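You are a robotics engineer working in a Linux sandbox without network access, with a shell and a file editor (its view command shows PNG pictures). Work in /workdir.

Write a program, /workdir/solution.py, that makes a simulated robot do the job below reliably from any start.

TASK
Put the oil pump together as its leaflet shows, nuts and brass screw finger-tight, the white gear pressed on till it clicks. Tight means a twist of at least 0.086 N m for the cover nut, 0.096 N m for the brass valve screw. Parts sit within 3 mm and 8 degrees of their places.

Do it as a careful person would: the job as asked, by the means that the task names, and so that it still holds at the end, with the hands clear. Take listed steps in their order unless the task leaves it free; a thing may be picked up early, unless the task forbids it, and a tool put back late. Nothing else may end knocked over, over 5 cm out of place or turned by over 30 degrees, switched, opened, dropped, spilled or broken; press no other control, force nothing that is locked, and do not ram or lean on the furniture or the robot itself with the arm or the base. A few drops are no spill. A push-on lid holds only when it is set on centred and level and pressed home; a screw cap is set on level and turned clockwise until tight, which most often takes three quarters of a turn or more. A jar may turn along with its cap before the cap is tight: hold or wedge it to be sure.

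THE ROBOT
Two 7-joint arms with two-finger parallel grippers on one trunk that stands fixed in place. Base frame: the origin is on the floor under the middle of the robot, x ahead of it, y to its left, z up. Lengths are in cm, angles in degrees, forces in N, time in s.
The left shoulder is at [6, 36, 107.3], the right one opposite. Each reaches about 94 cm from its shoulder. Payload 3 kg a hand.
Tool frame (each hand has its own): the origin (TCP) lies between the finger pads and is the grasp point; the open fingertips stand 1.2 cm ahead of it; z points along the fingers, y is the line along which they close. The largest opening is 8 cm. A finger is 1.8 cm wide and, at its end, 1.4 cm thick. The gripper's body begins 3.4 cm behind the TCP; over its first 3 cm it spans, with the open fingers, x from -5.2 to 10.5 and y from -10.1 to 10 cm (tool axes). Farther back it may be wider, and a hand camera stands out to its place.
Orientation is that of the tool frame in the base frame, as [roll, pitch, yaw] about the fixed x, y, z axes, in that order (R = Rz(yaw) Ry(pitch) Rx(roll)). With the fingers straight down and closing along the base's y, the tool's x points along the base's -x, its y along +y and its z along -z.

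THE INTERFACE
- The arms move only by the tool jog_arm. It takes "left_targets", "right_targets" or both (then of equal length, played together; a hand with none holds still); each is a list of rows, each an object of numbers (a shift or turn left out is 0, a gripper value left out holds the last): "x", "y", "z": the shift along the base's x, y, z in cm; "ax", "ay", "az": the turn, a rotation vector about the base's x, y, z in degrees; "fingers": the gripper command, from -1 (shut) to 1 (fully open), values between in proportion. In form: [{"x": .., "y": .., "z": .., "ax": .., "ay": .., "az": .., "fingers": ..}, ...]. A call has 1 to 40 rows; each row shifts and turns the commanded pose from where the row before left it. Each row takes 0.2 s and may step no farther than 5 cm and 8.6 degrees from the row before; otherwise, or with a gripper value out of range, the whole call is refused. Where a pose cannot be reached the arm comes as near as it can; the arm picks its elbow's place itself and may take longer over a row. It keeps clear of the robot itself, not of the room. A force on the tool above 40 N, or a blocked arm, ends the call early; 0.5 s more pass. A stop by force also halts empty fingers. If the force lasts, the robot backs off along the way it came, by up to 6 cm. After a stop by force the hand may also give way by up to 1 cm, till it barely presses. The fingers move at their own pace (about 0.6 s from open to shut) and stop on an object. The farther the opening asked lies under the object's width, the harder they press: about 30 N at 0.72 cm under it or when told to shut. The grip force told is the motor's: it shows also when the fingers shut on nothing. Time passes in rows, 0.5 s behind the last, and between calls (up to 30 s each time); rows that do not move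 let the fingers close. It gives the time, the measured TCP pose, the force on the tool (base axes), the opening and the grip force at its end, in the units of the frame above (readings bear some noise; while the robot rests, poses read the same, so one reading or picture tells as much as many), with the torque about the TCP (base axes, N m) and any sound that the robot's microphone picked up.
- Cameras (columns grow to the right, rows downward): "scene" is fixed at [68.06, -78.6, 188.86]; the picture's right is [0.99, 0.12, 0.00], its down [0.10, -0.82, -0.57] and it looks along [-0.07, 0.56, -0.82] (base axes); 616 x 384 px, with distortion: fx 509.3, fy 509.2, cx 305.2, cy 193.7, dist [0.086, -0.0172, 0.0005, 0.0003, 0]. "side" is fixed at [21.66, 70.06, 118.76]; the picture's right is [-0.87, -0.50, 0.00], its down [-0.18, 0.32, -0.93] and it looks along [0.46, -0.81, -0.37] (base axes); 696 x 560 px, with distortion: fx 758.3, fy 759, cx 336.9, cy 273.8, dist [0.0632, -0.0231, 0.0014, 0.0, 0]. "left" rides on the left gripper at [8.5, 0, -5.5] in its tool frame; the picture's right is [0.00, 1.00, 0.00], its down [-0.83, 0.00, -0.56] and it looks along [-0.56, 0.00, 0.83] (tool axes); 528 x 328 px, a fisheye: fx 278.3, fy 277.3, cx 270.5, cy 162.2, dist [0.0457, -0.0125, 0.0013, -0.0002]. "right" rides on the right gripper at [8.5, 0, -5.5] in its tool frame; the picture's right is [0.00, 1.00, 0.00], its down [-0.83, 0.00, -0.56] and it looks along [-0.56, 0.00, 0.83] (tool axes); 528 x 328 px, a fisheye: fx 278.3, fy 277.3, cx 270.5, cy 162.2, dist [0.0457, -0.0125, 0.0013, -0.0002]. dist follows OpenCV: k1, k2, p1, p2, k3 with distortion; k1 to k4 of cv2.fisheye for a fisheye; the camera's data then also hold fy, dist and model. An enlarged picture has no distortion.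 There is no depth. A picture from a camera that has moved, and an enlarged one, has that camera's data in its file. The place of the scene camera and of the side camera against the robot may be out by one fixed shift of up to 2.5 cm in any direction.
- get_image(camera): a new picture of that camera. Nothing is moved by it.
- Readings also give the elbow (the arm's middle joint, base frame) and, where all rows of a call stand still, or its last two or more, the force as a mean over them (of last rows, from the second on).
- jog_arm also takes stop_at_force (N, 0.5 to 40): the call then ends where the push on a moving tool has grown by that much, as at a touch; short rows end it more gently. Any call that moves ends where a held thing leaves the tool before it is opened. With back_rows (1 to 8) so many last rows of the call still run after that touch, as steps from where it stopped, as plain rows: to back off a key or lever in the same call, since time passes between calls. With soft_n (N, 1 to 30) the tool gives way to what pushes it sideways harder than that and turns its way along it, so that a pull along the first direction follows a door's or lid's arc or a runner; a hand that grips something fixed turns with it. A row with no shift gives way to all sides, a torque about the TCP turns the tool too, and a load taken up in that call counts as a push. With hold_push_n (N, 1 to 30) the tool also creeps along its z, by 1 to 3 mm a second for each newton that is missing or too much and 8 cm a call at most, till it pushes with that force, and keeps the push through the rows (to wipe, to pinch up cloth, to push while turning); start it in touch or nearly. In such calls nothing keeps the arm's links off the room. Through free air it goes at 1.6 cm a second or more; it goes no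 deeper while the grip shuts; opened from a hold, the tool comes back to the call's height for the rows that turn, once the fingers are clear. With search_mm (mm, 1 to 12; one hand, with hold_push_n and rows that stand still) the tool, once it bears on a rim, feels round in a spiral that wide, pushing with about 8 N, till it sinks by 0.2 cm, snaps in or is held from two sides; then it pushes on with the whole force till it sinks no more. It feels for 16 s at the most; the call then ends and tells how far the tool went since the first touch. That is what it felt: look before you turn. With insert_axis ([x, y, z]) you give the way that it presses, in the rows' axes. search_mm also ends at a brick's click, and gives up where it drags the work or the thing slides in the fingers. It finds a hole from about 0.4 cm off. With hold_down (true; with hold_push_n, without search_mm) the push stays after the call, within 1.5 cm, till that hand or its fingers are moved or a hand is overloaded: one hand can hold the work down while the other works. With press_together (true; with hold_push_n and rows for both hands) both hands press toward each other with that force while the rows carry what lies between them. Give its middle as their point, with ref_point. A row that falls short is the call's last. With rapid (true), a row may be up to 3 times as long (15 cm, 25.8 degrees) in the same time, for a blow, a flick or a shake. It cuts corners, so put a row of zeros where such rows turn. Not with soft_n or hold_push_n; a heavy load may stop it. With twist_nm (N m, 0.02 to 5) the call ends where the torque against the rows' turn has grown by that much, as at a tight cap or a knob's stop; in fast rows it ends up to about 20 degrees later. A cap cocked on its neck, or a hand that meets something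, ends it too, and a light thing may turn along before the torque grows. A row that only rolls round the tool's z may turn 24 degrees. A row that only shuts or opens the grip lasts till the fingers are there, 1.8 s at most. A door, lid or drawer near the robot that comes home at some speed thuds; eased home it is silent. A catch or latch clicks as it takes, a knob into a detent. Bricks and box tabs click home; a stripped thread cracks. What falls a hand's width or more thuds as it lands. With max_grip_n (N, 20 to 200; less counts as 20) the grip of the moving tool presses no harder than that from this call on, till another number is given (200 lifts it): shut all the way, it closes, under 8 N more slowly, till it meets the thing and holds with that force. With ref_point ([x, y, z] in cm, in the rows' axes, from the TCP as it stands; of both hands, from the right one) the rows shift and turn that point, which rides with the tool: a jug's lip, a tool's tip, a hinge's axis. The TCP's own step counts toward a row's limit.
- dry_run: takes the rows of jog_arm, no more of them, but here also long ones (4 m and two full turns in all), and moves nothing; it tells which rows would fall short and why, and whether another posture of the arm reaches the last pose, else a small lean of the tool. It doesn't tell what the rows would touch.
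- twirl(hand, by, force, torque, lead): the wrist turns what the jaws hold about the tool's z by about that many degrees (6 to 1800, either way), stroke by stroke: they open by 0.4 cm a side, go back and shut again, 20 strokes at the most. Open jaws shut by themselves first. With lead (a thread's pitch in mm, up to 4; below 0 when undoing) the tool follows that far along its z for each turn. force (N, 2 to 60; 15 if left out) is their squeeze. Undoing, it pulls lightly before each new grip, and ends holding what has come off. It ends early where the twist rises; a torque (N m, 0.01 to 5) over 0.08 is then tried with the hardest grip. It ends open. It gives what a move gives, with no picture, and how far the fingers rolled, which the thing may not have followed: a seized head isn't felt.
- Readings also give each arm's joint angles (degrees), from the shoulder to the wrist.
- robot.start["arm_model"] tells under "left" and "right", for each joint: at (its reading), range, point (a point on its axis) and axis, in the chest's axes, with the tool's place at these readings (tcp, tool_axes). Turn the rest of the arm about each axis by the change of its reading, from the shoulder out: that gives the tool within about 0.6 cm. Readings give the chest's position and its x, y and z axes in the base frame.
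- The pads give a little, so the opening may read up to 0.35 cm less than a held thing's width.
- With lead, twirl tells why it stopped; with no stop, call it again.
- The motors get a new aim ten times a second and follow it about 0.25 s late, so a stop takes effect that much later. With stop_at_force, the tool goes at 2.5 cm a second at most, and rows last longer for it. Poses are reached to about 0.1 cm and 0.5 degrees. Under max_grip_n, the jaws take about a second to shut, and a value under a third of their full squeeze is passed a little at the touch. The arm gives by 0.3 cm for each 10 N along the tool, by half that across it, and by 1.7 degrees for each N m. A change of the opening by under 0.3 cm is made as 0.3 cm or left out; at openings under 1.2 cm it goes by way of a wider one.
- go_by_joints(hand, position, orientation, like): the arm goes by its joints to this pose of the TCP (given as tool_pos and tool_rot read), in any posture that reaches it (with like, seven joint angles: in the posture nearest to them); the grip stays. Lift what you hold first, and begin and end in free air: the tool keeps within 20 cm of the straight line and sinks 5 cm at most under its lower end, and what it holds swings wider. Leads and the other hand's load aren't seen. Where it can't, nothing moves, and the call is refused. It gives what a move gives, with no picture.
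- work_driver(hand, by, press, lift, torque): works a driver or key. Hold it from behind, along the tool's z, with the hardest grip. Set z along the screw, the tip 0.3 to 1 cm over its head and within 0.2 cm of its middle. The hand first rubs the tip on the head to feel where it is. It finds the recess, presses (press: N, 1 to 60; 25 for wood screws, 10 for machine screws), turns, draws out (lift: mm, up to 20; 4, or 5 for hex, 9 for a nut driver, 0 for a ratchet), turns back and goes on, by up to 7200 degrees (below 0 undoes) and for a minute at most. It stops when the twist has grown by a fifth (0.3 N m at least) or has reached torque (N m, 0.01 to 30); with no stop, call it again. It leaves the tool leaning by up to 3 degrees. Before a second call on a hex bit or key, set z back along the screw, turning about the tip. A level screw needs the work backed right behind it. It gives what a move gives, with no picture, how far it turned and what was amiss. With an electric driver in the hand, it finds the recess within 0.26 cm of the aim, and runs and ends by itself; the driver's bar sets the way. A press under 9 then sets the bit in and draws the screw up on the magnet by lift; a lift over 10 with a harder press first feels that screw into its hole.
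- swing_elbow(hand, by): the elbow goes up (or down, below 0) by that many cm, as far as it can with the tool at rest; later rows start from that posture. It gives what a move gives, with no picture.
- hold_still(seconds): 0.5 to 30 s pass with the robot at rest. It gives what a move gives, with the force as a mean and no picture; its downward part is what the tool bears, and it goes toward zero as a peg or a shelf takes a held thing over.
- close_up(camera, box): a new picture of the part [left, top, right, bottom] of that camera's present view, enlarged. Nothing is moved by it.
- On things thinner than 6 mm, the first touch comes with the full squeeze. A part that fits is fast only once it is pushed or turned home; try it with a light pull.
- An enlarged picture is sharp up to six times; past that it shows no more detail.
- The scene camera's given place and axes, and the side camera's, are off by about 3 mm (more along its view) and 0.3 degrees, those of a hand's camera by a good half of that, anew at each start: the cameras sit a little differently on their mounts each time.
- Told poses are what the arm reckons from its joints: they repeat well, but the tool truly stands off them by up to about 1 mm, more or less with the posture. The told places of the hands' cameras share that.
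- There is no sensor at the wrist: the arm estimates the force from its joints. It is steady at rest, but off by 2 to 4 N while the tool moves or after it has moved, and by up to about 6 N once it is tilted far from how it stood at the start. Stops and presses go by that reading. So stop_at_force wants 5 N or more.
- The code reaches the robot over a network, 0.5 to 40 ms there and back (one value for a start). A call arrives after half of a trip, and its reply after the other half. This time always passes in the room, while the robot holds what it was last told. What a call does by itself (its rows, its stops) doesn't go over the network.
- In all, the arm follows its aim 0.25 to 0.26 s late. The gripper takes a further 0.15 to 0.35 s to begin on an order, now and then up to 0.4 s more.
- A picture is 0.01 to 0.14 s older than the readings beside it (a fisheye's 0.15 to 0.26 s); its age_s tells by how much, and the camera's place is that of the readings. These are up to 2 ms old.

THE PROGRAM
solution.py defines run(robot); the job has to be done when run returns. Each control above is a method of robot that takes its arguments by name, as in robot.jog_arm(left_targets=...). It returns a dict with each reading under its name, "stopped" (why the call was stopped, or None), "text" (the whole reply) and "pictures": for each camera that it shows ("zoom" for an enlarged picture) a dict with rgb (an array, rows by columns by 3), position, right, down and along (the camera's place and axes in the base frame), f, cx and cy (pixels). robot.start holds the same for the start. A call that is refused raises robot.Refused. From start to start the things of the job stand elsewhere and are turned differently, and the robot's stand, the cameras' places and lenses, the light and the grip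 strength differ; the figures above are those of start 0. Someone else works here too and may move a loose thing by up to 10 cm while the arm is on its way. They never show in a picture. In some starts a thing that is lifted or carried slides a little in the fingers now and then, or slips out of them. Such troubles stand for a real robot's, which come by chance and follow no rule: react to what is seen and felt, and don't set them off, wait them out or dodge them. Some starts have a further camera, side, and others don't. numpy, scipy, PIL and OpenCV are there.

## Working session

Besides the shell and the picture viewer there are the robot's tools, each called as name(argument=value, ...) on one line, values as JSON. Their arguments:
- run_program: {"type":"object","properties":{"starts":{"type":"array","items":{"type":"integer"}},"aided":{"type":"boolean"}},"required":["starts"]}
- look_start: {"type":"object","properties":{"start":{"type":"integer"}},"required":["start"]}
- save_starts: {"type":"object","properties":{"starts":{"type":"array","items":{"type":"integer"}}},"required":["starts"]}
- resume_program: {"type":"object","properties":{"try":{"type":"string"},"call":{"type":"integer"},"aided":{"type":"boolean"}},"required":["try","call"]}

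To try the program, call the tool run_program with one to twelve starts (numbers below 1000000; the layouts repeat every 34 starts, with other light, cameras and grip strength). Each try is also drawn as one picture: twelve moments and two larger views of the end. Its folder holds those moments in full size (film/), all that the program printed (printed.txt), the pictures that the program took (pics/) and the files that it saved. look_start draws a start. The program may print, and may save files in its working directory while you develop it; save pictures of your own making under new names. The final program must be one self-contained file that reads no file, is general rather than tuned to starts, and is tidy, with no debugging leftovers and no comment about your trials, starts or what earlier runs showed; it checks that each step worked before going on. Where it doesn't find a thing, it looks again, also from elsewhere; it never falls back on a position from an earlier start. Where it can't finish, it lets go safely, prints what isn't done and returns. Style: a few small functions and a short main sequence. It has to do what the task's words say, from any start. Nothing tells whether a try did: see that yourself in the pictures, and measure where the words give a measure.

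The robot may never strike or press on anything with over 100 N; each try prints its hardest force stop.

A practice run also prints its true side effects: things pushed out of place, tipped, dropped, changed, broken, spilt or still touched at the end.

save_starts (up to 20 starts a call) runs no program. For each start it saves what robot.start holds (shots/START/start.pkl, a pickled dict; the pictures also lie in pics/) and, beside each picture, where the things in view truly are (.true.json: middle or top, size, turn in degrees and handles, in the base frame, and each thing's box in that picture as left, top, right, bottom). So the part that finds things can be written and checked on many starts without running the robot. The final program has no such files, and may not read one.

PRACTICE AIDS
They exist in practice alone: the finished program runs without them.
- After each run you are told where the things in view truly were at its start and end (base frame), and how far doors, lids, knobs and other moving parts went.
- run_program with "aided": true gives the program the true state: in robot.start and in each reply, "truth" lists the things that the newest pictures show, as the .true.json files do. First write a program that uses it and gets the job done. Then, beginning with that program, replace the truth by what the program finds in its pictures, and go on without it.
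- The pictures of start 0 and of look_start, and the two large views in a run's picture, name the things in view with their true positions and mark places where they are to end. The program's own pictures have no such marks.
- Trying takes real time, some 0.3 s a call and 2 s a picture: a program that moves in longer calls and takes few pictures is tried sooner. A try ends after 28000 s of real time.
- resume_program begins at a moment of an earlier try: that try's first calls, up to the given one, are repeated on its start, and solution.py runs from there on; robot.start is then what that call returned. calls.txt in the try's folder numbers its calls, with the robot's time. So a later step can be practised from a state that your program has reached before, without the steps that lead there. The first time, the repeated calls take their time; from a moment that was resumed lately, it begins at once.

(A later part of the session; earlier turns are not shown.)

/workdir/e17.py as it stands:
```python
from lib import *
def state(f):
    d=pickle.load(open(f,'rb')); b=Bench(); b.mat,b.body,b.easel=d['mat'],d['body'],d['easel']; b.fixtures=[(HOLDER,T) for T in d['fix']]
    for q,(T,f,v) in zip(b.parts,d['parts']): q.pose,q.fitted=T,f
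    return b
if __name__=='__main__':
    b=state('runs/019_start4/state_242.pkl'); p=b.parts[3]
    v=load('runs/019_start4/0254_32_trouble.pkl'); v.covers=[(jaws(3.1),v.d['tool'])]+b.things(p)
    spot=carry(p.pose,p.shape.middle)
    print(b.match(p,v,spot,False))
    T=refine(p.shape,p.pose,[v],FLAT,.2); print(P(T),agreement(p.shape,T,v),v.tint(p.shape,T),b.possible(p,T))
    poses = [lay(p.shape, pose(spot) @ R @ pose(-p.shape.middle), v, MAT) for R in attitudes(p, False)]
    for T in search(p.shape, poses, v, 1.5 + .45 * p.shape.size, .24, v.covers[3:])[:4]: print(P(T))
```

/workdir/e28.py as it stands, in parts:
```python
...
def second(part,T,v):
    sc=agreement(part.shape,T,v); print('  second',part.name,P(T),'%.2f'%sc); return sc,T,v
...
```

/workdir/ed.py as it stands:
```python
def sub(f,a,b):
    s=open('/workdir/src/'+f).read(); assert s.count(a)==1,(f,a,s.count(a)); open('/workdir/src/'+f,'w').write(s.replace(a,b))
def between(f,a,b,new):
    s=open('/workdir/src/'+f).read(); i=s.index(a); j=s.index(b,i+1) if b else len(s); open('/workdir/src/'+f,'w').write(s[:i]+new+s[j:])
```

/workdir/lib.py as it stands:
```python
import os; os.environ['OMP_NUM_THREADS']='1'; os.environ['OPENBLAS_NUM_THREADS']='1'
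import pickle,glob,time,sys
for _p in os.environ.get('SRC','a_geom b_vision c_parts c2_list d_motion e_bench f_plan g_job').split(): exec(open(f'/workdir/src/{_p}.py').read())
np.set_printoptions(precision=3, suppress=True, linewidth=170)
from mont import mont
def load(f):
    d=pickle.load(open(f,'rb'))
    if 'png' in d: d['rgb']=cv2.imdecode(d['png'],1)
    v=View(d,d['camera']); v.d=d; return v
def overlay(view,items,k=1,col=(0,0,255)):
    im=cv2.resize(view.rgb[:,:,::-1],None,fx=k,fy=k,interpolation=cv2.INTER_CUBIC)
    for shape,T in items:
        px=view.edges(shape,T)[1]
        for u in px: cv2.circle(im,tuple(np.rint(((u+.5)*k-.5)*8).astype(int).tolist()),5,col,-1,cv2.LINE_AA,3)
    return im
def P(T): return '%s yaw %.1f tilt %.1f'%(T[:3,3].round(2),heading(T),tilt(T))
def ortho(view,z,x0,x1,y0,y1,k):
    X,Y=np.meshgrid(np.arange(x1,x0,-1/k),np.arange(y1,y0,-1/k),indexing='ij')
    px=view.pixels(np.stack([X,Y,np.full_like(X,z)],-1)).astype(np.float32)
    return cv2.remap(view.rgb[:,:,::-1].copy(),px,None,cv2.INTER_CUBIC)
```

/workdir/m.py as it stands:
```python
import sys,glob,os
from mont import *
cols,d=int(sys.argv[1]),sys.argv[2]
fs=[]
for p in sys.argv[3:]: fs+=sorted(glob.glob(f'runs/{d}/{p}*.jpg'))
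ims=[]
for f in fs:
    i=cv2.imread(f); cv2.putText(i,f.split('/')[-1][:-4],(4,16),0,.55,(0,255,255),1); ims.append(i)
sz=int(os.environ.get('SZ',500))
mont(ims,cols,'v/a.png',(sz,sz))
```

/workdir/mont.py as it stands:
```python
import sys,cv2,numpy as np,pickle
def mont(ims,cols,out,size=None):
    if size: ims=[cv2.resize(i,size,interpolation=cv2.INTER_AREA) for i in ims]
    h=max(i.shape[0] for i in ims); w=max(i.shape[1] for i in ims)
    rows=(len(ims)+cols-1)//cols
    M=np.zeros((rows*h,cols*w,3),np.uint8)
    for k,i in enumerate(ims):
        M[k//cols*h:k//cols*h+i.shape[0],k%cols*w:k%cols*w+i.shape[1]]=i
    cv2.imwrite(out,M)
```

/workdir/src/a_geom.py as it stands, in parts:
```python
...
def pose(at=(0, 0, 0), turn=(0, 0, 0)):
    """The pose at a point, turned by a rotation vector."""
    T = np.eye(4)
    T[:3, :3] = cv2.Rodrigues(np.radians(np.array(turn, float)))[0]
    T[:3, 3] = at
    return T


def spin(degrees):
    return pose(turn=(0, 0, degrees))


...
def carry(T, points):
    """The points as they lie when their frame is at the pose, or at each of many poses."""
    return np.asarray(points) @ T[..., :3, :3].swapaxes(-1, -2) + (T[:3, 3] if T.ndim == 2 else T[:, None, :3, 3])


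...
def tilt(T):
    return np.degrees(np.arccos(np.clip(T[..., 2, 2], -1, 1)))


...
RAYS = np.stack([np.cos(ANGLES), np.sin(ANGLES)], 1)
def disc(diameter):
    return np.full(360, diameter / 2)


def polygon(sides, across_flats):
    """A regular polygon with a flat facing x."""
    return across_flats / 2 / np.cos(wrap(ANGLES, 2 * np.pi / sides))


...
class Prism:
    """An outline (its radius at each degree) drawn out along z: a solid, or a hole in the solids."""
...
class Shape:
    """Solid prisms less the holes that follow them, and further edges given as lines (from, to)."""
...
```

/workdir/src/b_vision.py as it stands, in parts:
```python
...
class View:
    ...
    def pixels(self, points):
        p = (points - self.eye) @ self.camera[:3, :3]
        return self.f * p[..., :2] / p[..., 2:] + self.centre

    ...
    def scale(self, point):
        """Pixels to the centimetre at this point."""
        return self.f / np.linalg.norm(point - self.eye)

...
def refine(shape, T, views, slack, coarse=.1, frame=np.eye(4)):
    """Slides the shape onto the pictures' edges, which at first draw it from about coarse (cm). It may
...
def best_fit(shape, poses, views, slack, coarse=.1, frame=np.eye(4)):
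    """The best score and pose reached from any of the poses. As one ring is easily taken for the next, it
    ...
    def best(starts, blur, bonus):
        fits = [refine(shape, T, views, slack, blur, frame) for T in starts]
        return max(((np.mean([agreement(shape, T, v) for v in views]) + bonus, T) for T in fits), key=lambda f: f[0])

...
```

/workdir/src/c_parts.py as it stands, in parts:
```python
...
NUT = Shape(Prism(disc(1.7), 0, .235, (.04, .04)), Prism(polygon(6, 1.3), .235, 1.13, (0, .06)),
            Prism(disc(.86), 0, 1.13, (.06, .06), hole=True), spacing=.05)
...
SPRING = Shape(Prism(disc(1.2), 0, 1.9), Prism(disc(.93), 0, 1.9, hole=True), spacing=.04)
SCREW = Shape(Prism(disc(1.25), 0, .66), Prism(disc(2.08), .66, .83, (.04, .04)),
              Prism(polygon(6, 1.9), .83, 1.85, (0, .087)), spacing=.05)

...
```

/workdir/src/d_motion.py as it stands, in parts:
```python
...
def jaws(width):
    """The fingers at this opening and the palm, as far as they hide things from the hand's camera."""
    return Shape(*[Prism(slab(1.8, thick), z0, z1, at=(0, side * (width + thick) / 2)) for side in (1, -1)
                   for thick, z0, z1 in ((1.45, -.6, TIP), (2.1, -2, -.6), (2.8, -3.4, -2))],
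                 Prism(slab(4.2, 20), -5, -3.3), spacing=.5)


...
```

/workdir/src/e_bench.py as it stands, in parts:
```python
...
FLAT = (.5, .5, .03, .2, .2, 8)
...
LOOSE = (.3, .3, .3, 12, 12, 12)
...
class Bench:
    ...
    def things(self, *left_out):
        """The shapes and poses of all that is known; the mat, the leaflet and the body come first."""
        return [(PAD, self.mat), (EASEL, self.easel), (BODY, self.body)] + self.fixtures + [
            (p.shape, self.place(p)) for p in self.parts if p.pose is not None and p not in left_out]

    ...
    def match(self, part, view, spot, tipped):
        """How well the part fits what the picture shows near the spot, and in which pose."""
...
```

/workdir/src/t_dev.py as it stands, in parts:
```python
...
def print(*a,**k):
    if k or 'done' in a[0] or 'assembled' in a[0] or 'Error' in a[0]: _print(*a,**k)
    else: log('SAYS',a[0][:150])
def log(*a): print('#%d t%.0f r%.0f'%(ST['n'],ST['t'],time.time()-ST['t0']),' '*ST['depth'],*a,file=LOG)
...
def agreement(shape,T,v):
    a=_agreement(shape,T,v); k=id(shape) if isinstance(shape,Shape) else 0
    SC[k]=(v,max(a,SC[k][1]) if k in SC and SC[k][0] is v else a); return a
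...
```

View /workdir/v/a.png

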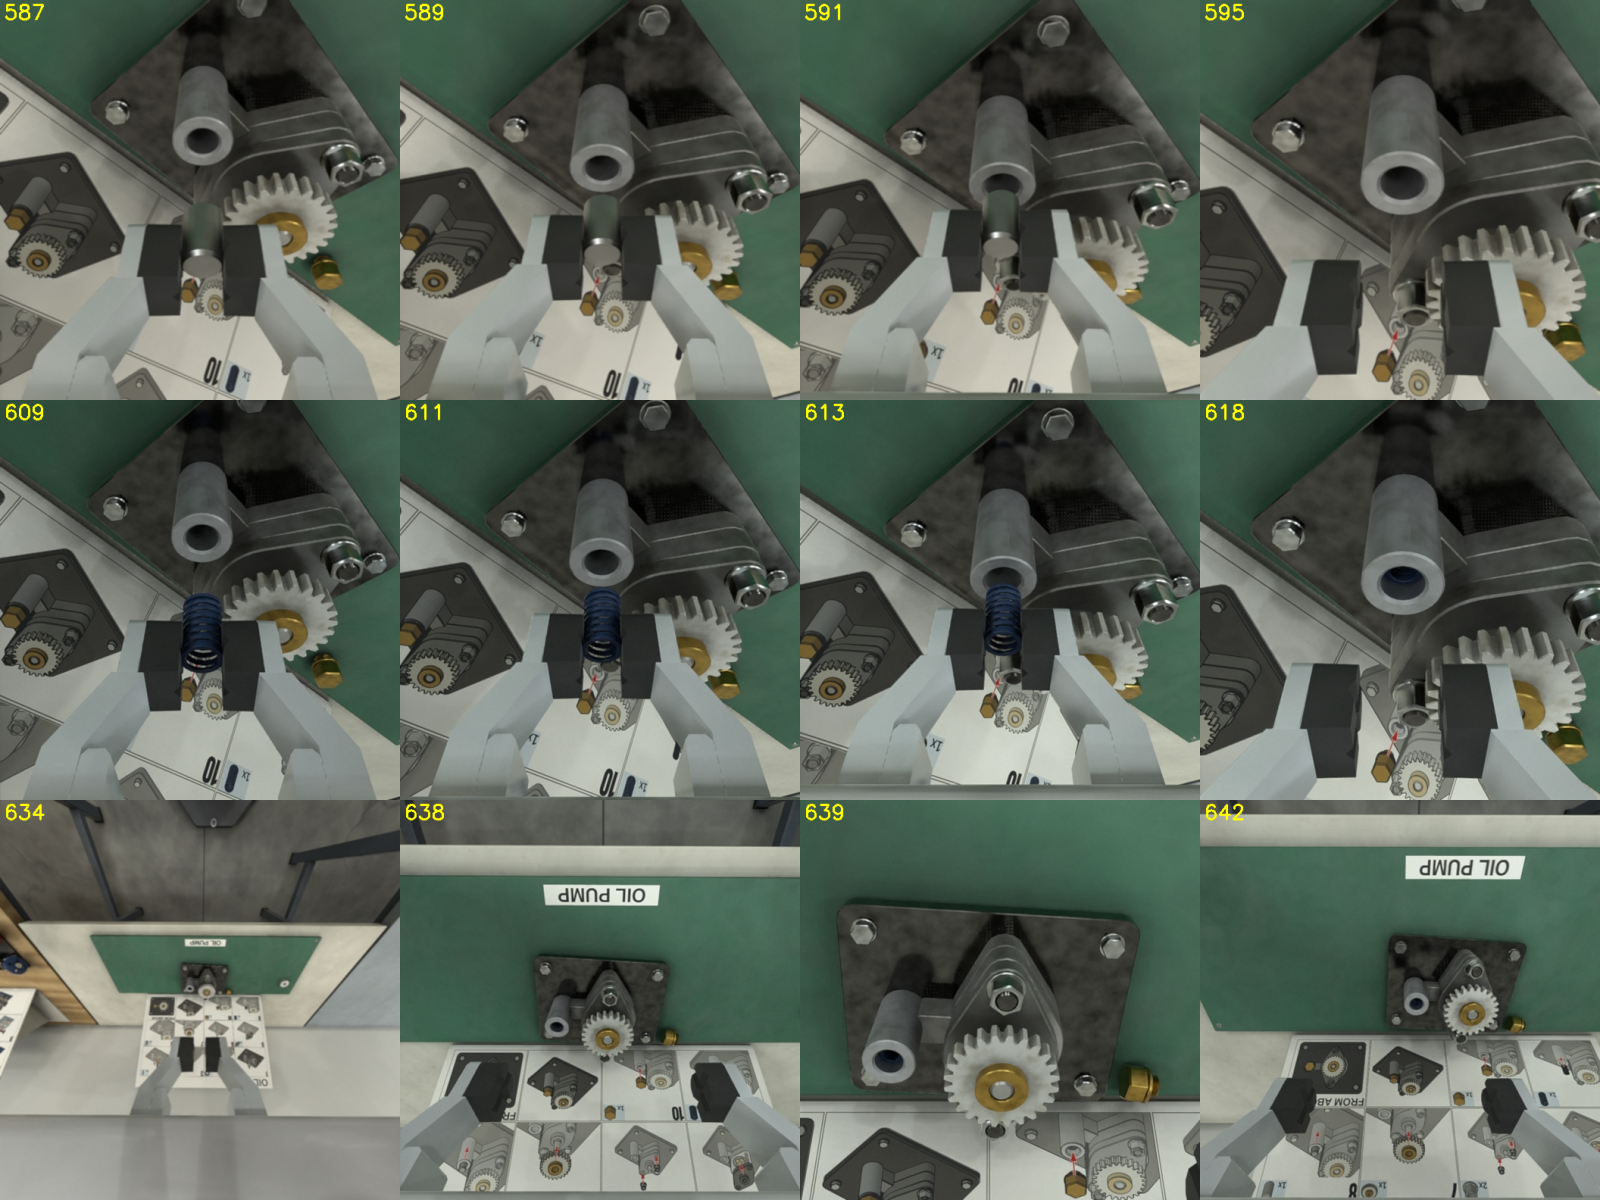

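```bash
cd /workdir && ls runs/028_start58/*second*jpg; SZ=450 python3 m.py 3 028_start58 0636_*second 0671_*second 0716_*second; cat e28.py e20.py
```

```text
runs/028_start58/0076_7_second.jpg
runs/028_start58/0079_8_second.jpg
runs/028_start58/0081_9_second.jpg
runs/028_start58/0085_10_second.jpg
runs/028_start58/0087_11_second.jpg
runs/028_start58/0089_12_second.jpg
runs/028_start58/0636_118_second.jpg
runs/028_start58/0671_123_second.jpg
runs/028_start58/0716_131_second.jpg
runs/028_start58/0751_136_second.jpg
runs/028_start58/0797_144_second.jpg
runs/028_start58/0846_149_second.jpg
runs/028_start58/0905_157_second.jpg
runs/028_start58/0949_162_second.jpg
runs/028_start58/1002_170_second.jpg
runs/028_start58/1035_175_second.jpg
"""offline survey replay: python3 e28.py DIR first last  (uses log for mat/body/easel)"""
from e20 import *
import re,resource
D=sys.argv[1]
log=open(f'runs/{D}/log.txt').read()
def parse(s):
    return [pose(np.array(m[0].split(),float),(0,0,float(m[1]))) for m in re.findall(r'\[([-0-9. ]+)\] h([-0-9.]+) t',s)]
b=Bench()
b.mat,b.body,b.easel=parse([l for l in log.split('\n') if 'locate True' in l][0])
adj=[l for l in log.split('survey')[0].split('\n') if 'adjust' in l]
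if adj: b.mat,b.easel=parse(adj[0])
b.body=parse([l for l in log.split('\n') if 'overview' in l][0])[0]
mounts={}
for m in re.findall(r'mount (\w+) \[(.*?)\] \[(.*?)\]',log):
    R=pose((0,0,0),np.array(m[2].split(),float)); R[:3,3]=np.array(m[1].split(),float); mounts[m[0]]=R@CAMERA
ns=sorted(int(f.split('/')[-1].split('_')[0]) for f in glob.glob(f'runs/{D}/pics/*_zoom.json'))
pictures=[]; scans=0
for n in ns[7:]:
    v=pic(D,n)
    if v.rgb.shape[1]/v.f>.85:
        scans+=1
        if scans>4: break
        continue
    if not scans: continue
    v.covers+=b.things(); pictures.append((v,v.point(np.array(v.rgb.shape[1::-1])/2,MAT+.05)))
print(len(pictures),pictures[0][0].rgb.shape,resource.getrusage(0).ru_maxrss//1000,'MB')
s=Scout.__new__(Scout); s.bench=b
def second(part,T,v):
    sc=agreement(part.shape,T,v); print('  second',part.name,P(T),'%.2f'%sc); return sc,T,v
s.second_look=second
t=time.time()
s.identify(sorted(b.parts,key=lambda p:-p.shape.size),pictures)
for p in b.parts: print(p.name,p.pose is not None and (carry(p.pose,p.shape.middle).round(1),round(tilt(p.pose))))
print(time.time()-t,resource.getrusage(0).ru_maxrss//1000,'MB')
if len(sys.argv)>2: mont([v.rgb[:,:,::-1] for v,_ in pictures],10,'v/a.png',(160,160))
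from lib import *
import json
def pic(d,n):
    j=json.load(open(f'runs/{d}/pics/{n:03d}_zoom.json')); rgb=cv2.imread(f'runs/{d}/pics/{n:03d}_zoom.png')[:,:,::-1].copy()
    C=np.eye(4); C[:3,:3]=np.array([j['right'],j['down'],j['along']]).T; C[:3,3]=j['position']
    v=View(dict(rgb=rgb,f=j['f'],cx=j['cx'],cy=j['cy']),C); v.covers=[(jaws(8),C@inv(CAMERA))]; return v
if __name__=='__main__':
    b=Bench(); b.mat=pose((67.66,-14.95,75.2)); b.body=pose((70.7,-14.2,75.2)); b.easel=pose((78.67,-16.45,74.02))
    ims=[]
    for n,y in ((36,-10),(47,10)):
        v=pic('023_start5',n); v.covers+=b.things(); mid=carry(b.mat,(2,y,0))
        sp=b.spots(v,mid,mid[1]+np.array((-12,12))); print(np.round(sp,1))
        im=overlay(v,[]); c=v.corners(.35*v.scale(mid)); 
        for s in sp: cv2.circle(im,tuple(v.pixels(s).astype(int).tolist()),6,(0,0,255),2)
        ims+=[im,cv2.applyColorMap(np.uint8((c*300).clip(0,255)),cv2.COLORMAP_JET)]
    mont(ims,4,'v/a.png',(480,480))
    for n in (49,54):
      v=pic('023_start5',n); v.covers+=b.things()
      print(b.match(b.parts[9],v,np.array((62,-9.8,75.25)),False)[0])
```

View /workdir/v/a.png

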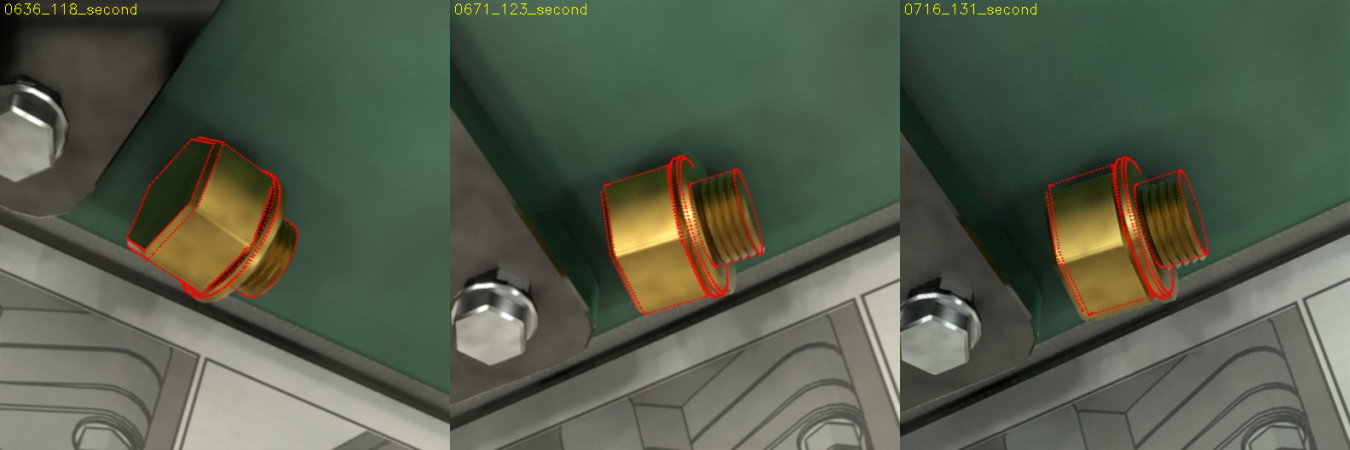

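```bash
cd /workdir && cat > e30.py <<'E'
from lib import *
def corners(af,z0,z1):
    r=af/np.sqrt(3)-.005
    return [((*r*RAYS[a],z0),(*r*RAYS[a],z1)) for a in range(30,360,60)]
S2=Shape(*SCREW.prisms,spacing=.05,lines=corners(1.9,.86,1.74))
N2=Shape(*NUT.prisms,spacing=.05,lines=corners(1.3,.27,1.05))
import collections,re
res=collections.defaultdict(list)
for d in sorted(glob.glob('runs/02[78]*')):
    for line in open(d+'/log.txt'):
        m=re.match(r'#(\d+) .*?(inspect|second|found) (valve screw|cover nut) ',line)
        if not m or m[2]=='found': continue
        for f in glob.glob('%s/%04d_*_%s.pkl'%(d,int(m[1]),m[2]))[:1]:
            v=load(f); T=v.d['poses'][0]
            A,B=(SCREW,S2) if m[3][0]=='v' else (NUT,N2)
            sl=LOOSE if tilt(T)>5 else FLAT
            a=best_fit(A,[T],[v],sl,.1); b=best_fit(B,[T],[v],sl,.1)
            res[m[2],m[3],tilt(T)>5].append((round(float(a[0]),2),round(float(b[0]),2)))
for k,r in res.items(): print(k,len(r),np.mean(r,0),r[:14])
E
python3 e30.py
```

```text
('inspect', 'cover nut', np.False_) 16 [0.689 0.684] [(0.74, 0.73), (0.73, 0.72), (0.69, 0.69), (0.59, 0.61), (0.67, 0.66), (0.68, 0.66), (0.69, 0.69), (0.64, 0.65), (0.72, 0.71), (0.71, 0.71), (0.74, 0.73), (0.68, 0.67), (0.68, 0.67), (0.71, 0.7)]
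('inspect', 'valve screw', np.False_) 8 [0.69 0.68] [(0.75, 0.73), (0.67, 0.64), (0.62, 0.62), (0.74, 0.74), (0.7, 0.69), (0.7, 0.7), (0.63, 0.62), (0.71, 0.7)]
('second', 'valve screw', np.True_) 10 [0.403 0.416] [(0.57, 0.57), (0.3, 0.32), (0.29, 0.3), (0.36, 0.32), (0.35, 0.41), (0.57, 0.57), (0.67, 0.68), (0.3, 0.33), (0.3, 0.31), (0.32, 0.35)]
('second', 'cover nut', np.True_) 58 [0.292 0.295] [(0.26, 0.22), (0.22, 0.23), (0.5, 0.52), (0.27, 0.26), (0.07, 0.08), (0.17, 0.18), (0.49, 0.52), (0.53, 0.54), (0.06, 0.06), (0.23, 0.19), (0.43, 0.52), (0.53, 0.55), (0.19, 0.16), (0.31, 0.3)]
('inspect', 'cover nut', np.True_) 4 [0.657 0.658] [(0.65, 0.66), (0.65, 0.65), (0.66, 0.66), (0.67, 0.66)]
```

```bash
cd /workdir && cat > e31.py <<'E'
from lib import *
from e17 import state
b=state('runs/028_start58/state_586.pkl'); p=b.parts[9]
ims=[]
for f in sorted(glob.glob('runs/028_start58/*second.pkl'))[6:]:
    v=load(f); T=v.d['poses'][0]; v.covers=[(jaws(8),v.d['tool'])]+b.things(p)
    a=agreement(SCREW,T,v)
    s,M=b.match(p,v,carry(T,SCREW.middle),True)
    rng=np.random.default_rng(0); best=(0,None)
    for k in range(30):
        mid=carry(T,SCREW.middle)
        G=pose(mid+rng.normal(0,.08,3),rng.normal(0,3,3))@pose(-mid)@T@spin(rng.uniform(-30,30))
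        G=refine(SCREW,G,[v],LOOSE,.1); sc=agreement(SCREW,G,v)
        if sc>best[0]: best=sc,G
    print(f[-20:],'%.2f'%a,P(T),'| match %.2f'%s,M is not None and P(M),'| best %.2f'%best[0],P(best[1]))
    ims.append(overlay(v,[(SCREW,best[1])]))
mont(ims[:8],4,'v/a.png',(400,400))
E
python3 e31.py
```

```text
/0636_118_second.pkl 0.54 [70.89  4.66 76.12] yaw -97.4 tilt 90.0 | match 0.56 [70.84  4.64 76.21] yaw -98.8 tilt 90.2 | best 0.57 [70.86  4.65 76.17] yaw -98.7 tilt 90.1
/0671_123_second.pkl 0.31 [70.97  4.71 76.03] yaw -38.7 tilt 90.1 | match 0.32 [70.94  4.69 76.16] yaw -57.1 tilt 80.2 | best 0.33 [70.82  4.81 76.47] yaw -54.8 tilt 82.8
/0716_131_second.pkl 0.24 [70.85  4.68 76.11] yaw -96.0 tilt 89.9 | match 0.29 [71.24  3.91 75.62] yaw 175.2 tilt 39.5 | best 0.34 [70.91  4.59 76.16] yaw -79.5 tilt 86.3
/0751_136_second.pkl 0.29 [70.81  4.7  76.28] yaw -99.5 tilt 94.0 | match 0.40 [70.76  4.74 76.29] yaw -96.1 tilt 88.1 | best 0.37 [70.65  4.78 76.55] yaw -85.6 tilt 88.6
/0797_144_second.pkl 0.32 [70.94  4.71 76.04] yaw -99.7 tilt 93.5 | match 0.34 [71.21  3.67 75.61] yaw -126.2 tilt 40.0 | best 0.36 [71.04  4.75 75.93] yaw -71.3 tilt 92.4
/0846_149_second.pkl 0.55 [70.89  4.67 76.1 ] yaw -98.0 tilt 90.0 | match 0.56 [70.83  4.65 76.19] yaw -98.7 tilt 90.2 | best 0.57 [70.87  4.66 76.12] yaw -99.0 tilt 90.0
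/0905_157_second.pkl 0.59 [70.85  4.65 76.14] yaw -99.0 tilt 89.8 | match 0.67 [70.78  4.59 76.25] yaw -99.5 tilt 89.8 | best 0.67 [70.77  4.58 76.25] yaw -100.2 tilt 89.5
/0949_162_second.pkl 0.23 [71.14  3.7  75.1 ] yaw -127.4 tilt 27.9 | match 0.49 [70.8   4.66 76.2 ] yaw -38.5 tilt 90.2 | best 0.35 [71.39  3.76 75.31] yaw -121.4 tilt 41.1
/1002_170_second.pkl 0.28 [71.2   3.52 75.06] yaw -127.3 tilt 27.1 | match 0.56 [70.83  4.63 76.21] yaw -98.9 tilt 90.2 | best 0.34 [71.26  3.87 75.08] yaw -122.6 tilt 33.4
/1035_175_second.pkl 0.31 [70.8   4.71 76.22] yaw -98.8 tilt 91.2 | match 0.35 [70.9   4.58 76.16] yaw -54.6 tilt 79.9 | best 0.35 [70.81  4.71 76.26] yaw -99.0 tilt 92.1
```

View /workdir/v/a.png

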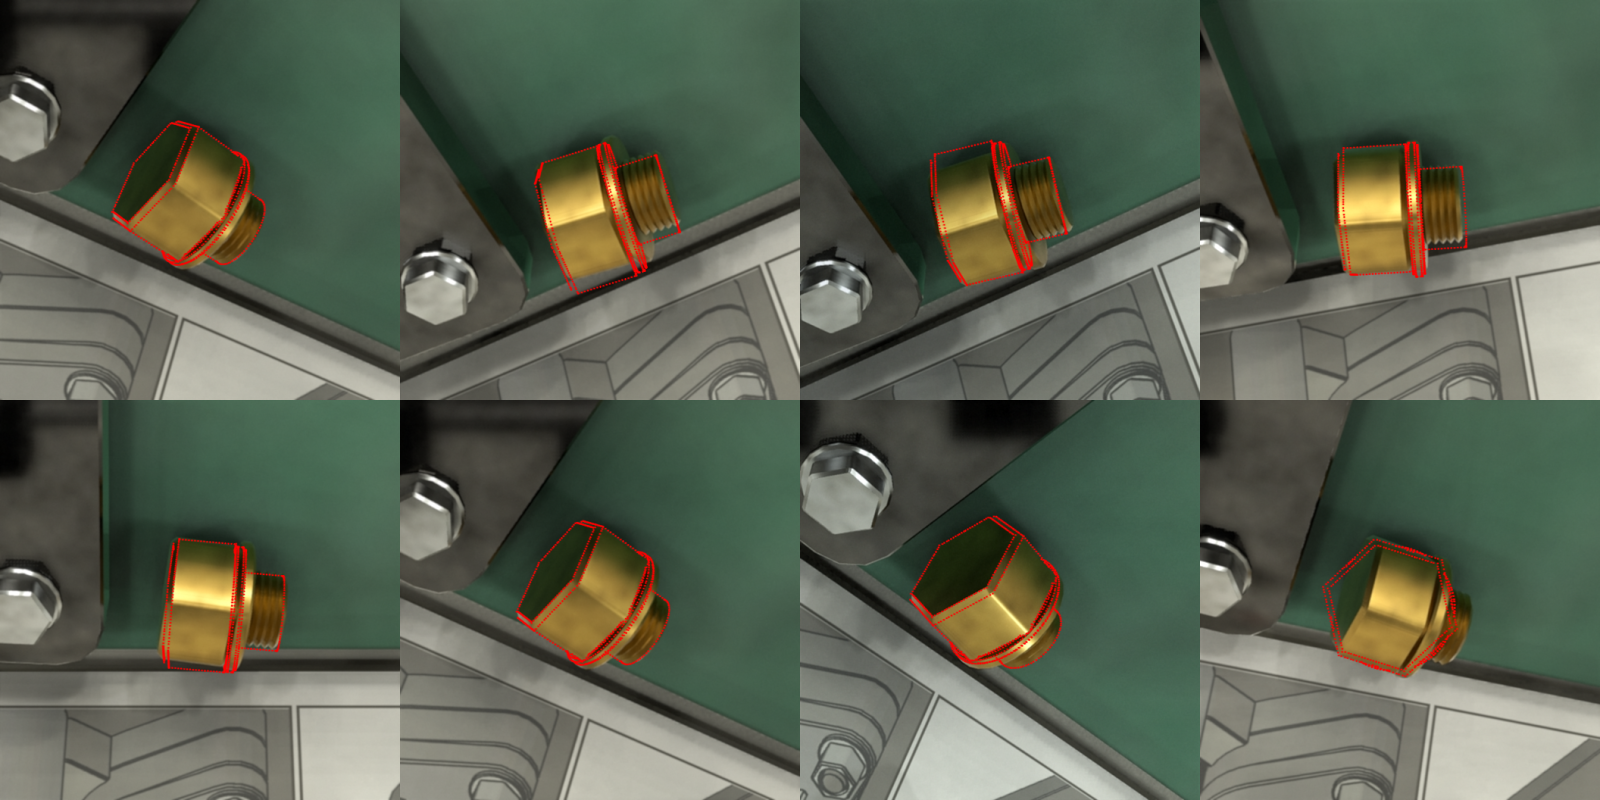

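```bash
cd /workdir && cat > e32.py <<'E'
from lib import *
fs=sorted(glob.glob('runs/028_start58/*second.pkl'))[6:]
vs=[load(f) for f in fs]
T=vs[6].d['poses'][0]
T=refine(SCREW,T,[vs[k] for k in (0,5,6,8)],LOOSE,.08); print(P(T),[round(agreement(SCREW,T,v),2) for v in vs])
pickle.dump(T,open('/tmp/T58.pkl','wb'))
ims=[]
for k in (1,3,4,6):
    v=vs[k]; c=v.pixels(carry(T,SCREW.middle)); r=int(1.5*v.scale(T[:3,3])); 
    for items in ([],[(SCREW,T)]):
        im=overlay(v,items,3); x,y=(c*3).astype(int); ims.append(im[y-3*r:y+3*r,x-3*r:x+3*r])
mont(ims[0::2]+ims[1::2],4,'v/a.png',(480,480))
E
python3 e32.py
```

```text
[70.86  4.65 76.16] yaw -99.1 tilt 90.0 [np.float64(0.53), np.float64(0.15), np.float64(0.21), np.float64(0.23), np.float64(0.18), np.float64(0.55), np.float64(0.58), np.float64(0.32), np.float64(0.57), np.float64(0.34)]
```

View /workdir/v/a.png

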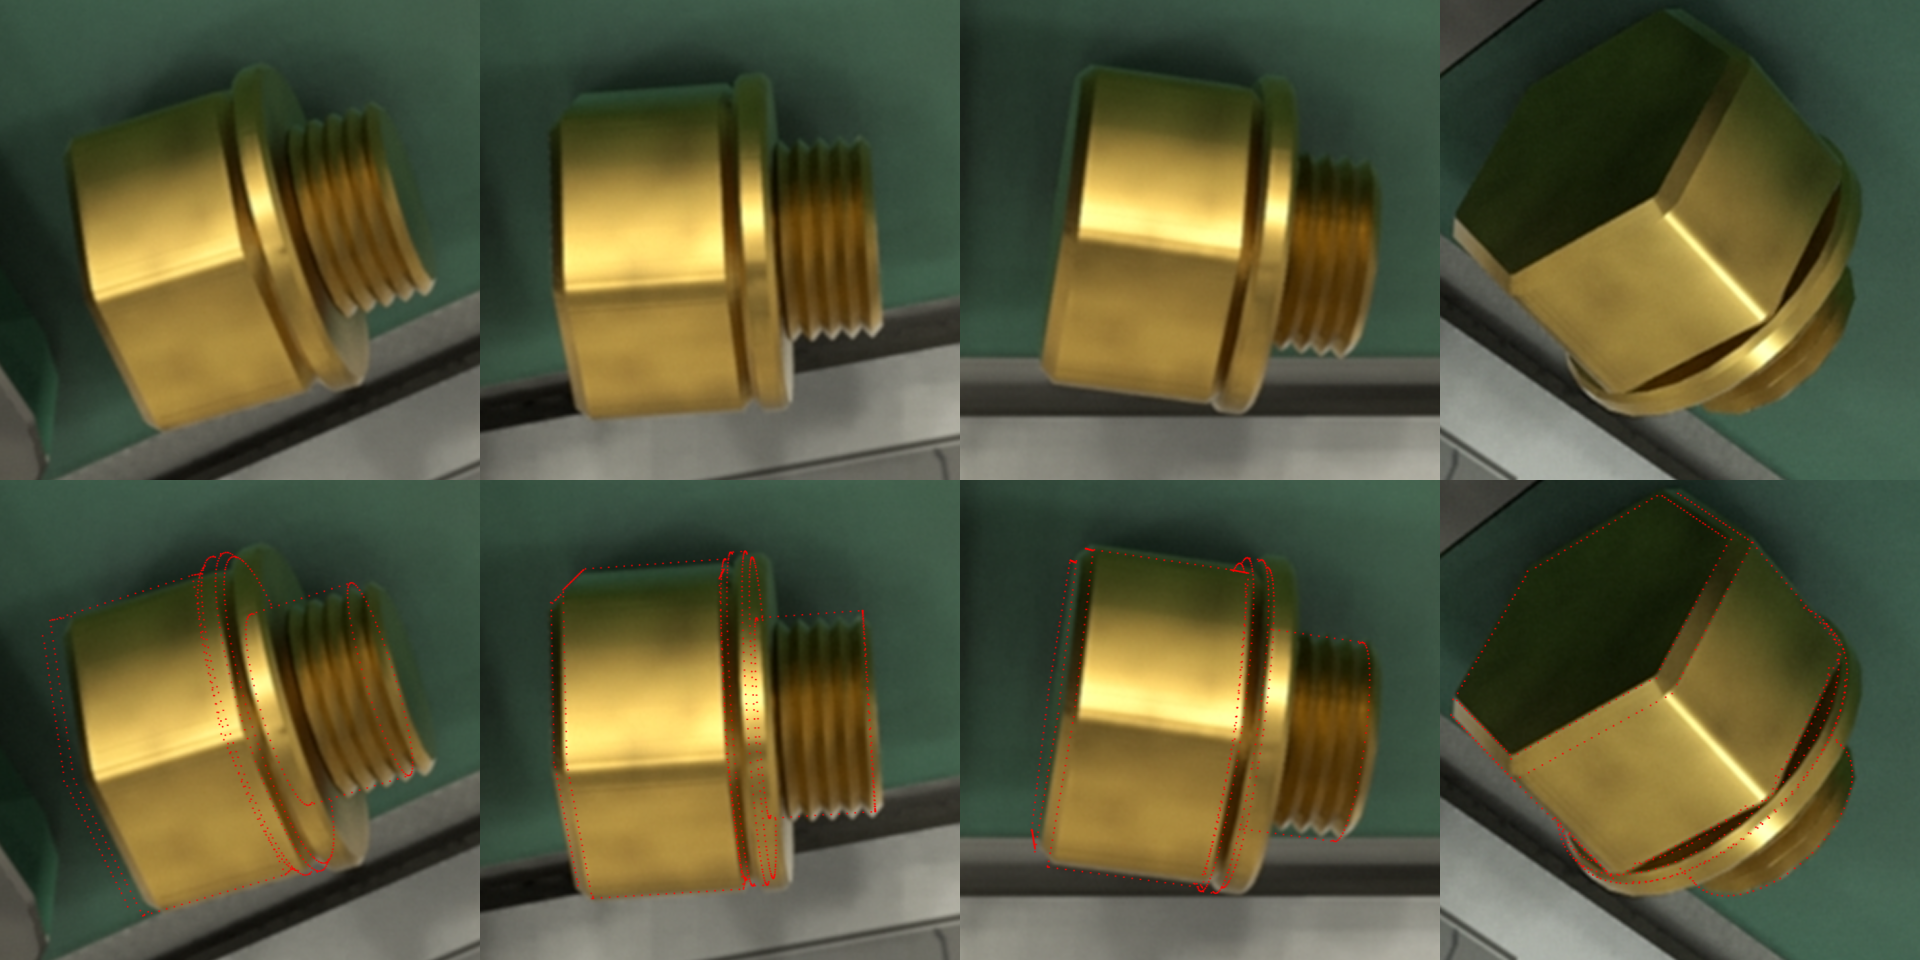

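```bash
cd /workdir && cat > e33.py <<'E'
from lib import *
fs=sorted(glob.glob('runs/028_start58/*second.pkl'))[6:]
vs=[load(f) for f in fs]; T=pickle.load(open('/tmp/T58.pkl','rb'))
def make(p,lines=True):
    dt,z0,z1,df,bf,bl,bt,af,z00=p
    r=af/np.sqrt(3)-.005
    L=[((*r*RAYS[a],z1+bl+.02),(*r*RAYS[a],1.85-bt-.02)) for a in range(30,360,60)] if lines else ()
    return Shape(Prism(disc(dt),z00,z0),Prism(disc(df),z0,z1,(bf,bf)),Prism(polygon(6,af),z1,1.85,(bl,bt)),spacing=.05,lines=L)
p=np.array([1.25,.55,.75,2.18,.04,.087,.087,1.9,0])
Ts=[best_fit(make(p),[T],[v],(.15,.15,.15,3,3,3),.15)[1] for v in vs]
def score(p,**k):
    S=make(p,**k); return np.array([agreement(S,refine(S,T,[v],(.1,.1,.1,2,2,2),.03),v) for T,v in zip(Ts,vs)])
best=score(p).mean(); print(score(p).round(2))
for step in (.04,.02,.02,.01):
    for k in range(len(p)):
        for sg in (1,-1):
            q=p.copy(); q[k]+=sg*step
            if q[4]<0: continue
            s=score(q).mean()
            if s>best: best,p=s,q; break
    Ts=[refine(make(p),T,[v],(.1,.1,.1,2,2,2),.05) for T,v in zip(Ts,vs)]
    print(p,best)
print(score(p).round(2),score(p,lines=False).round(2))
ims=[]
for k in (1,3,4,6):
    v=vs[k]; T=Ts[k]; c=v.pixels(carry(T,SCREW.middle)); r=int(1.5*v.scale(T[:3,3])); 
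    im=overlay(v,[(make(p),T)],3); x,y=(c*3).astype(int); ims.append(im[y-3*r:y+3*r,x-3*r:x+3*r])
mont(ims,4,'v/a.png',(480,480))
E
time python3 e33.py
```

```text
[0.56 0.37 0.4  0.4  0.35 0.55 0.6  0.5  0.57 0.41]
[1.25  0.55  0.75  2.14  0.04  0.087 0.087 1.9   0.   ] 0.5284139584625623
[1.25  0.55  0.75  2.12  0.04  0.067 0.087 1.92  0.   ] 0.5521289491004987
[1.25  0.53  0.73  2.1   0.04  0.087 0.087 1.92  0.   ] 0.5743361657694255
[1.25  0.53  0.73  2.1   0.04  0.087 0.087 1.91  0.   ] 0.5780254859139009
[0.66 0.47 0.52 0.46 0.49 0.66 0.76 0.61 0.67 0.47] [0.67 0.45 0.5  0.45 0.46 0.66 0.76 0.61 0.69 0.47]
real	0m19.011s
user	0m18.860s
sys	0m0.141s
```

View /workdir/v/a.png

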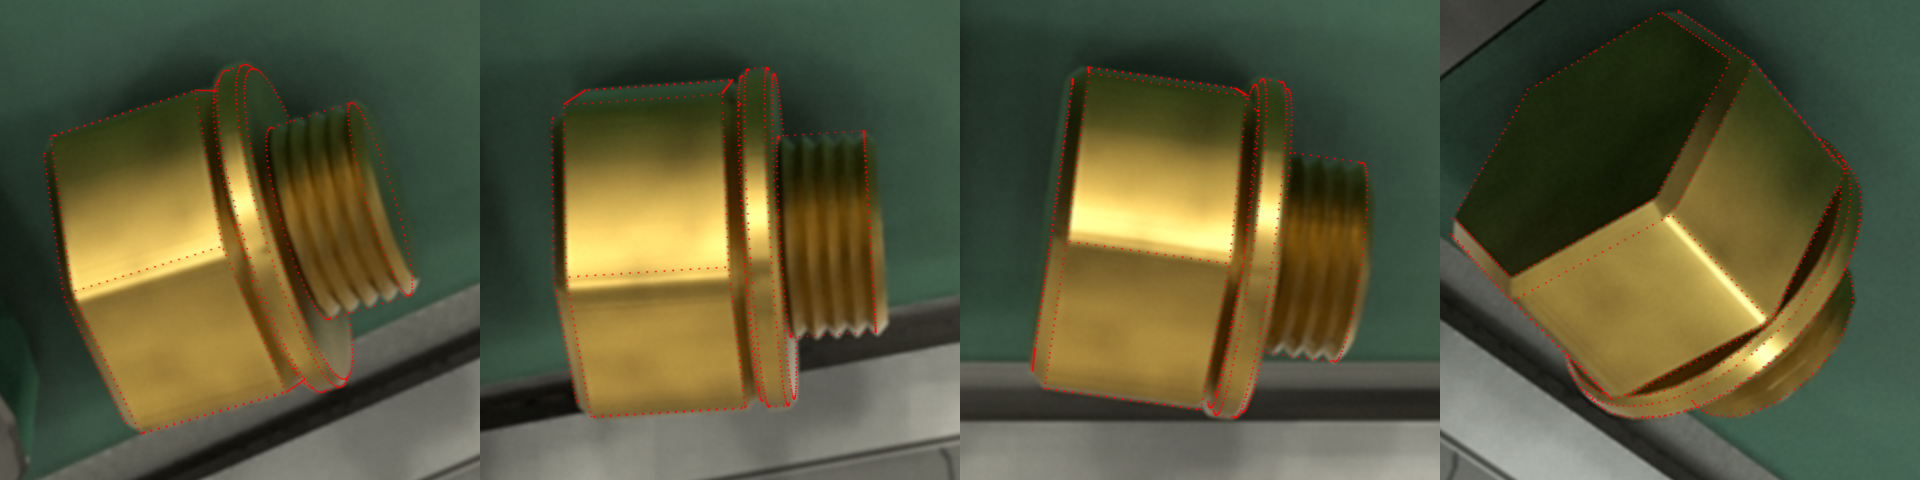

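```bash
cd /workdir && python3 - <<'E'
from ed import *
sub('c_parts.py','''Prism(disc(1.25), 0, .66), Prism(disc(2.08), .66, .83, (.04, .04)),
              Prism(polygon(6, 1.9), .83, 1.85, (0, .087))''','''Prism(disc(1.25), 0, .53), Prism(disc(2.1), .53, .73, (.04, .04)),
              Prism(polygon(6, 1.9), .73, 1.85, (.087, .087))''')
E
cat > e34.py <<'E'
from lib import *
import re
vs=[];Ts=[]
for d in sorted(glob.glob('runs/02[5678]*')):
    if not os.path.exists(d+'/log.txt'): continue
    for line in open(d+'/log.txt'):
        m=re.match(r'#(\d+) .*?(inspect|second) cover nut ',line)
        if not m: continue
        for f in glob.glob('%s/%04d_*_%s.pkl'%(d,int(m[1]),m[2]))[:1]:
            v=load(f); T=v.d['poses'][0]
            if agreement(NUT,T,v)>.42 and (tilt(T)>5 or len(vs)%4==0): vs.append(v); Ts.append(T)
print(len(vs),[round(tilt(T)) for T in Ts])
def make(p):
    df,z1,b0,b1,bl,bt,af,top,dh,h0,h1=p
    return Shape(Prism(disc(df),0,z1,(b0,b1)),Prism(polygon(6,af),z1,top,(bl,bt)),Prism(disc(dh),0,top,(h0,h1),hole=True),spacing=.05)
p=np.array([1.7,.235,.04,.04,0,.06,1.3,1.13,.86,.06,.06])
def score(p,**k):
    S=make(p,**k); return np.array([agreement(S,refine(S,T,[v],(.1,.1,.1,2,2,2),.03),v) for T,v in zip(Ts,vs)])
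best=score(p).mean(); print(best,score(p).round(2))
for step in (.06,.04,.02,.01):
    for k in range(len(p)):
        for sg in (1,-1):
            q=p.copy(); q[k]+=sg*step
            if q.min()<0: continue
            s=score(q).mean()
            if s>best+.001: best,p=s,q; break
    Ts=[refine(make(p),T,[v],(.1,.1,.1,2,2,2),.05) for T,v in zip(Ts,vs)]
    print(p,best)
print(score(p).round(2))
ims=[];raw=[]
for k in [k for k in np.argsort([-v.scale(T[:3,3]) for v,T in zip(vs,Ts)]) if tilt(Ts[k])>30][:5]:
    v=vs[k]; T=Ts[k]; c=v.pixels(carry(T,NUT.middle)); r=int(1.15*v.scale(T[:3,3])); x,y=(c*3).astype(int)
    for o,it in ((raw,[]),(ims,[(make(p),T)])): o.append(overlay(v,it,3)[y-3*r:y+3*r,x-3*r:x+3*r])
mont(raw+ims,len(ims),'v/a.png',(340,340))
E
time python3 e34.py
```

```text
16 [102, 102, 92, 92, 0, 96, 96, 98, 0, 95, 94, 95, 95, 95, 100, 102]
0.6071982941853983 [0.58 0.64 0.69 0.69 0.72 0.48 0.48 0.54 0.68 0.65 0.66 0.55 0.65 0.67 0.51 0.52]
[1.7   0.235 0.04  0.04  0.    0.06  1.3   1.13  0.86  0.06  0.06 ] 0.6071982941853983
[1.7   0.195 0.04  0.04  0.04  0.06  1.3   1.09  0.86  0.02  0.06 ] 0.6343576652215037
[1.68  0.195 0.04  0.04  0.04  0.06  1.28  1.09  0.84  0.04  0.06 ] 0.649719475922172
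[1.67  0.195 0.04  0.04  0.04  0.06  1.28  1.09  0.84  0.04  0.06 ] 0.6521266517550525
[0.68 0.73 0.69 0.71 0.7  0.56 0.56 0.65 0.66 0.67 0.67 0.65 0.67 0.67 0.58 0.58]
real	0m29.310s
user	0m29.109s
sys	0m0.250s
```

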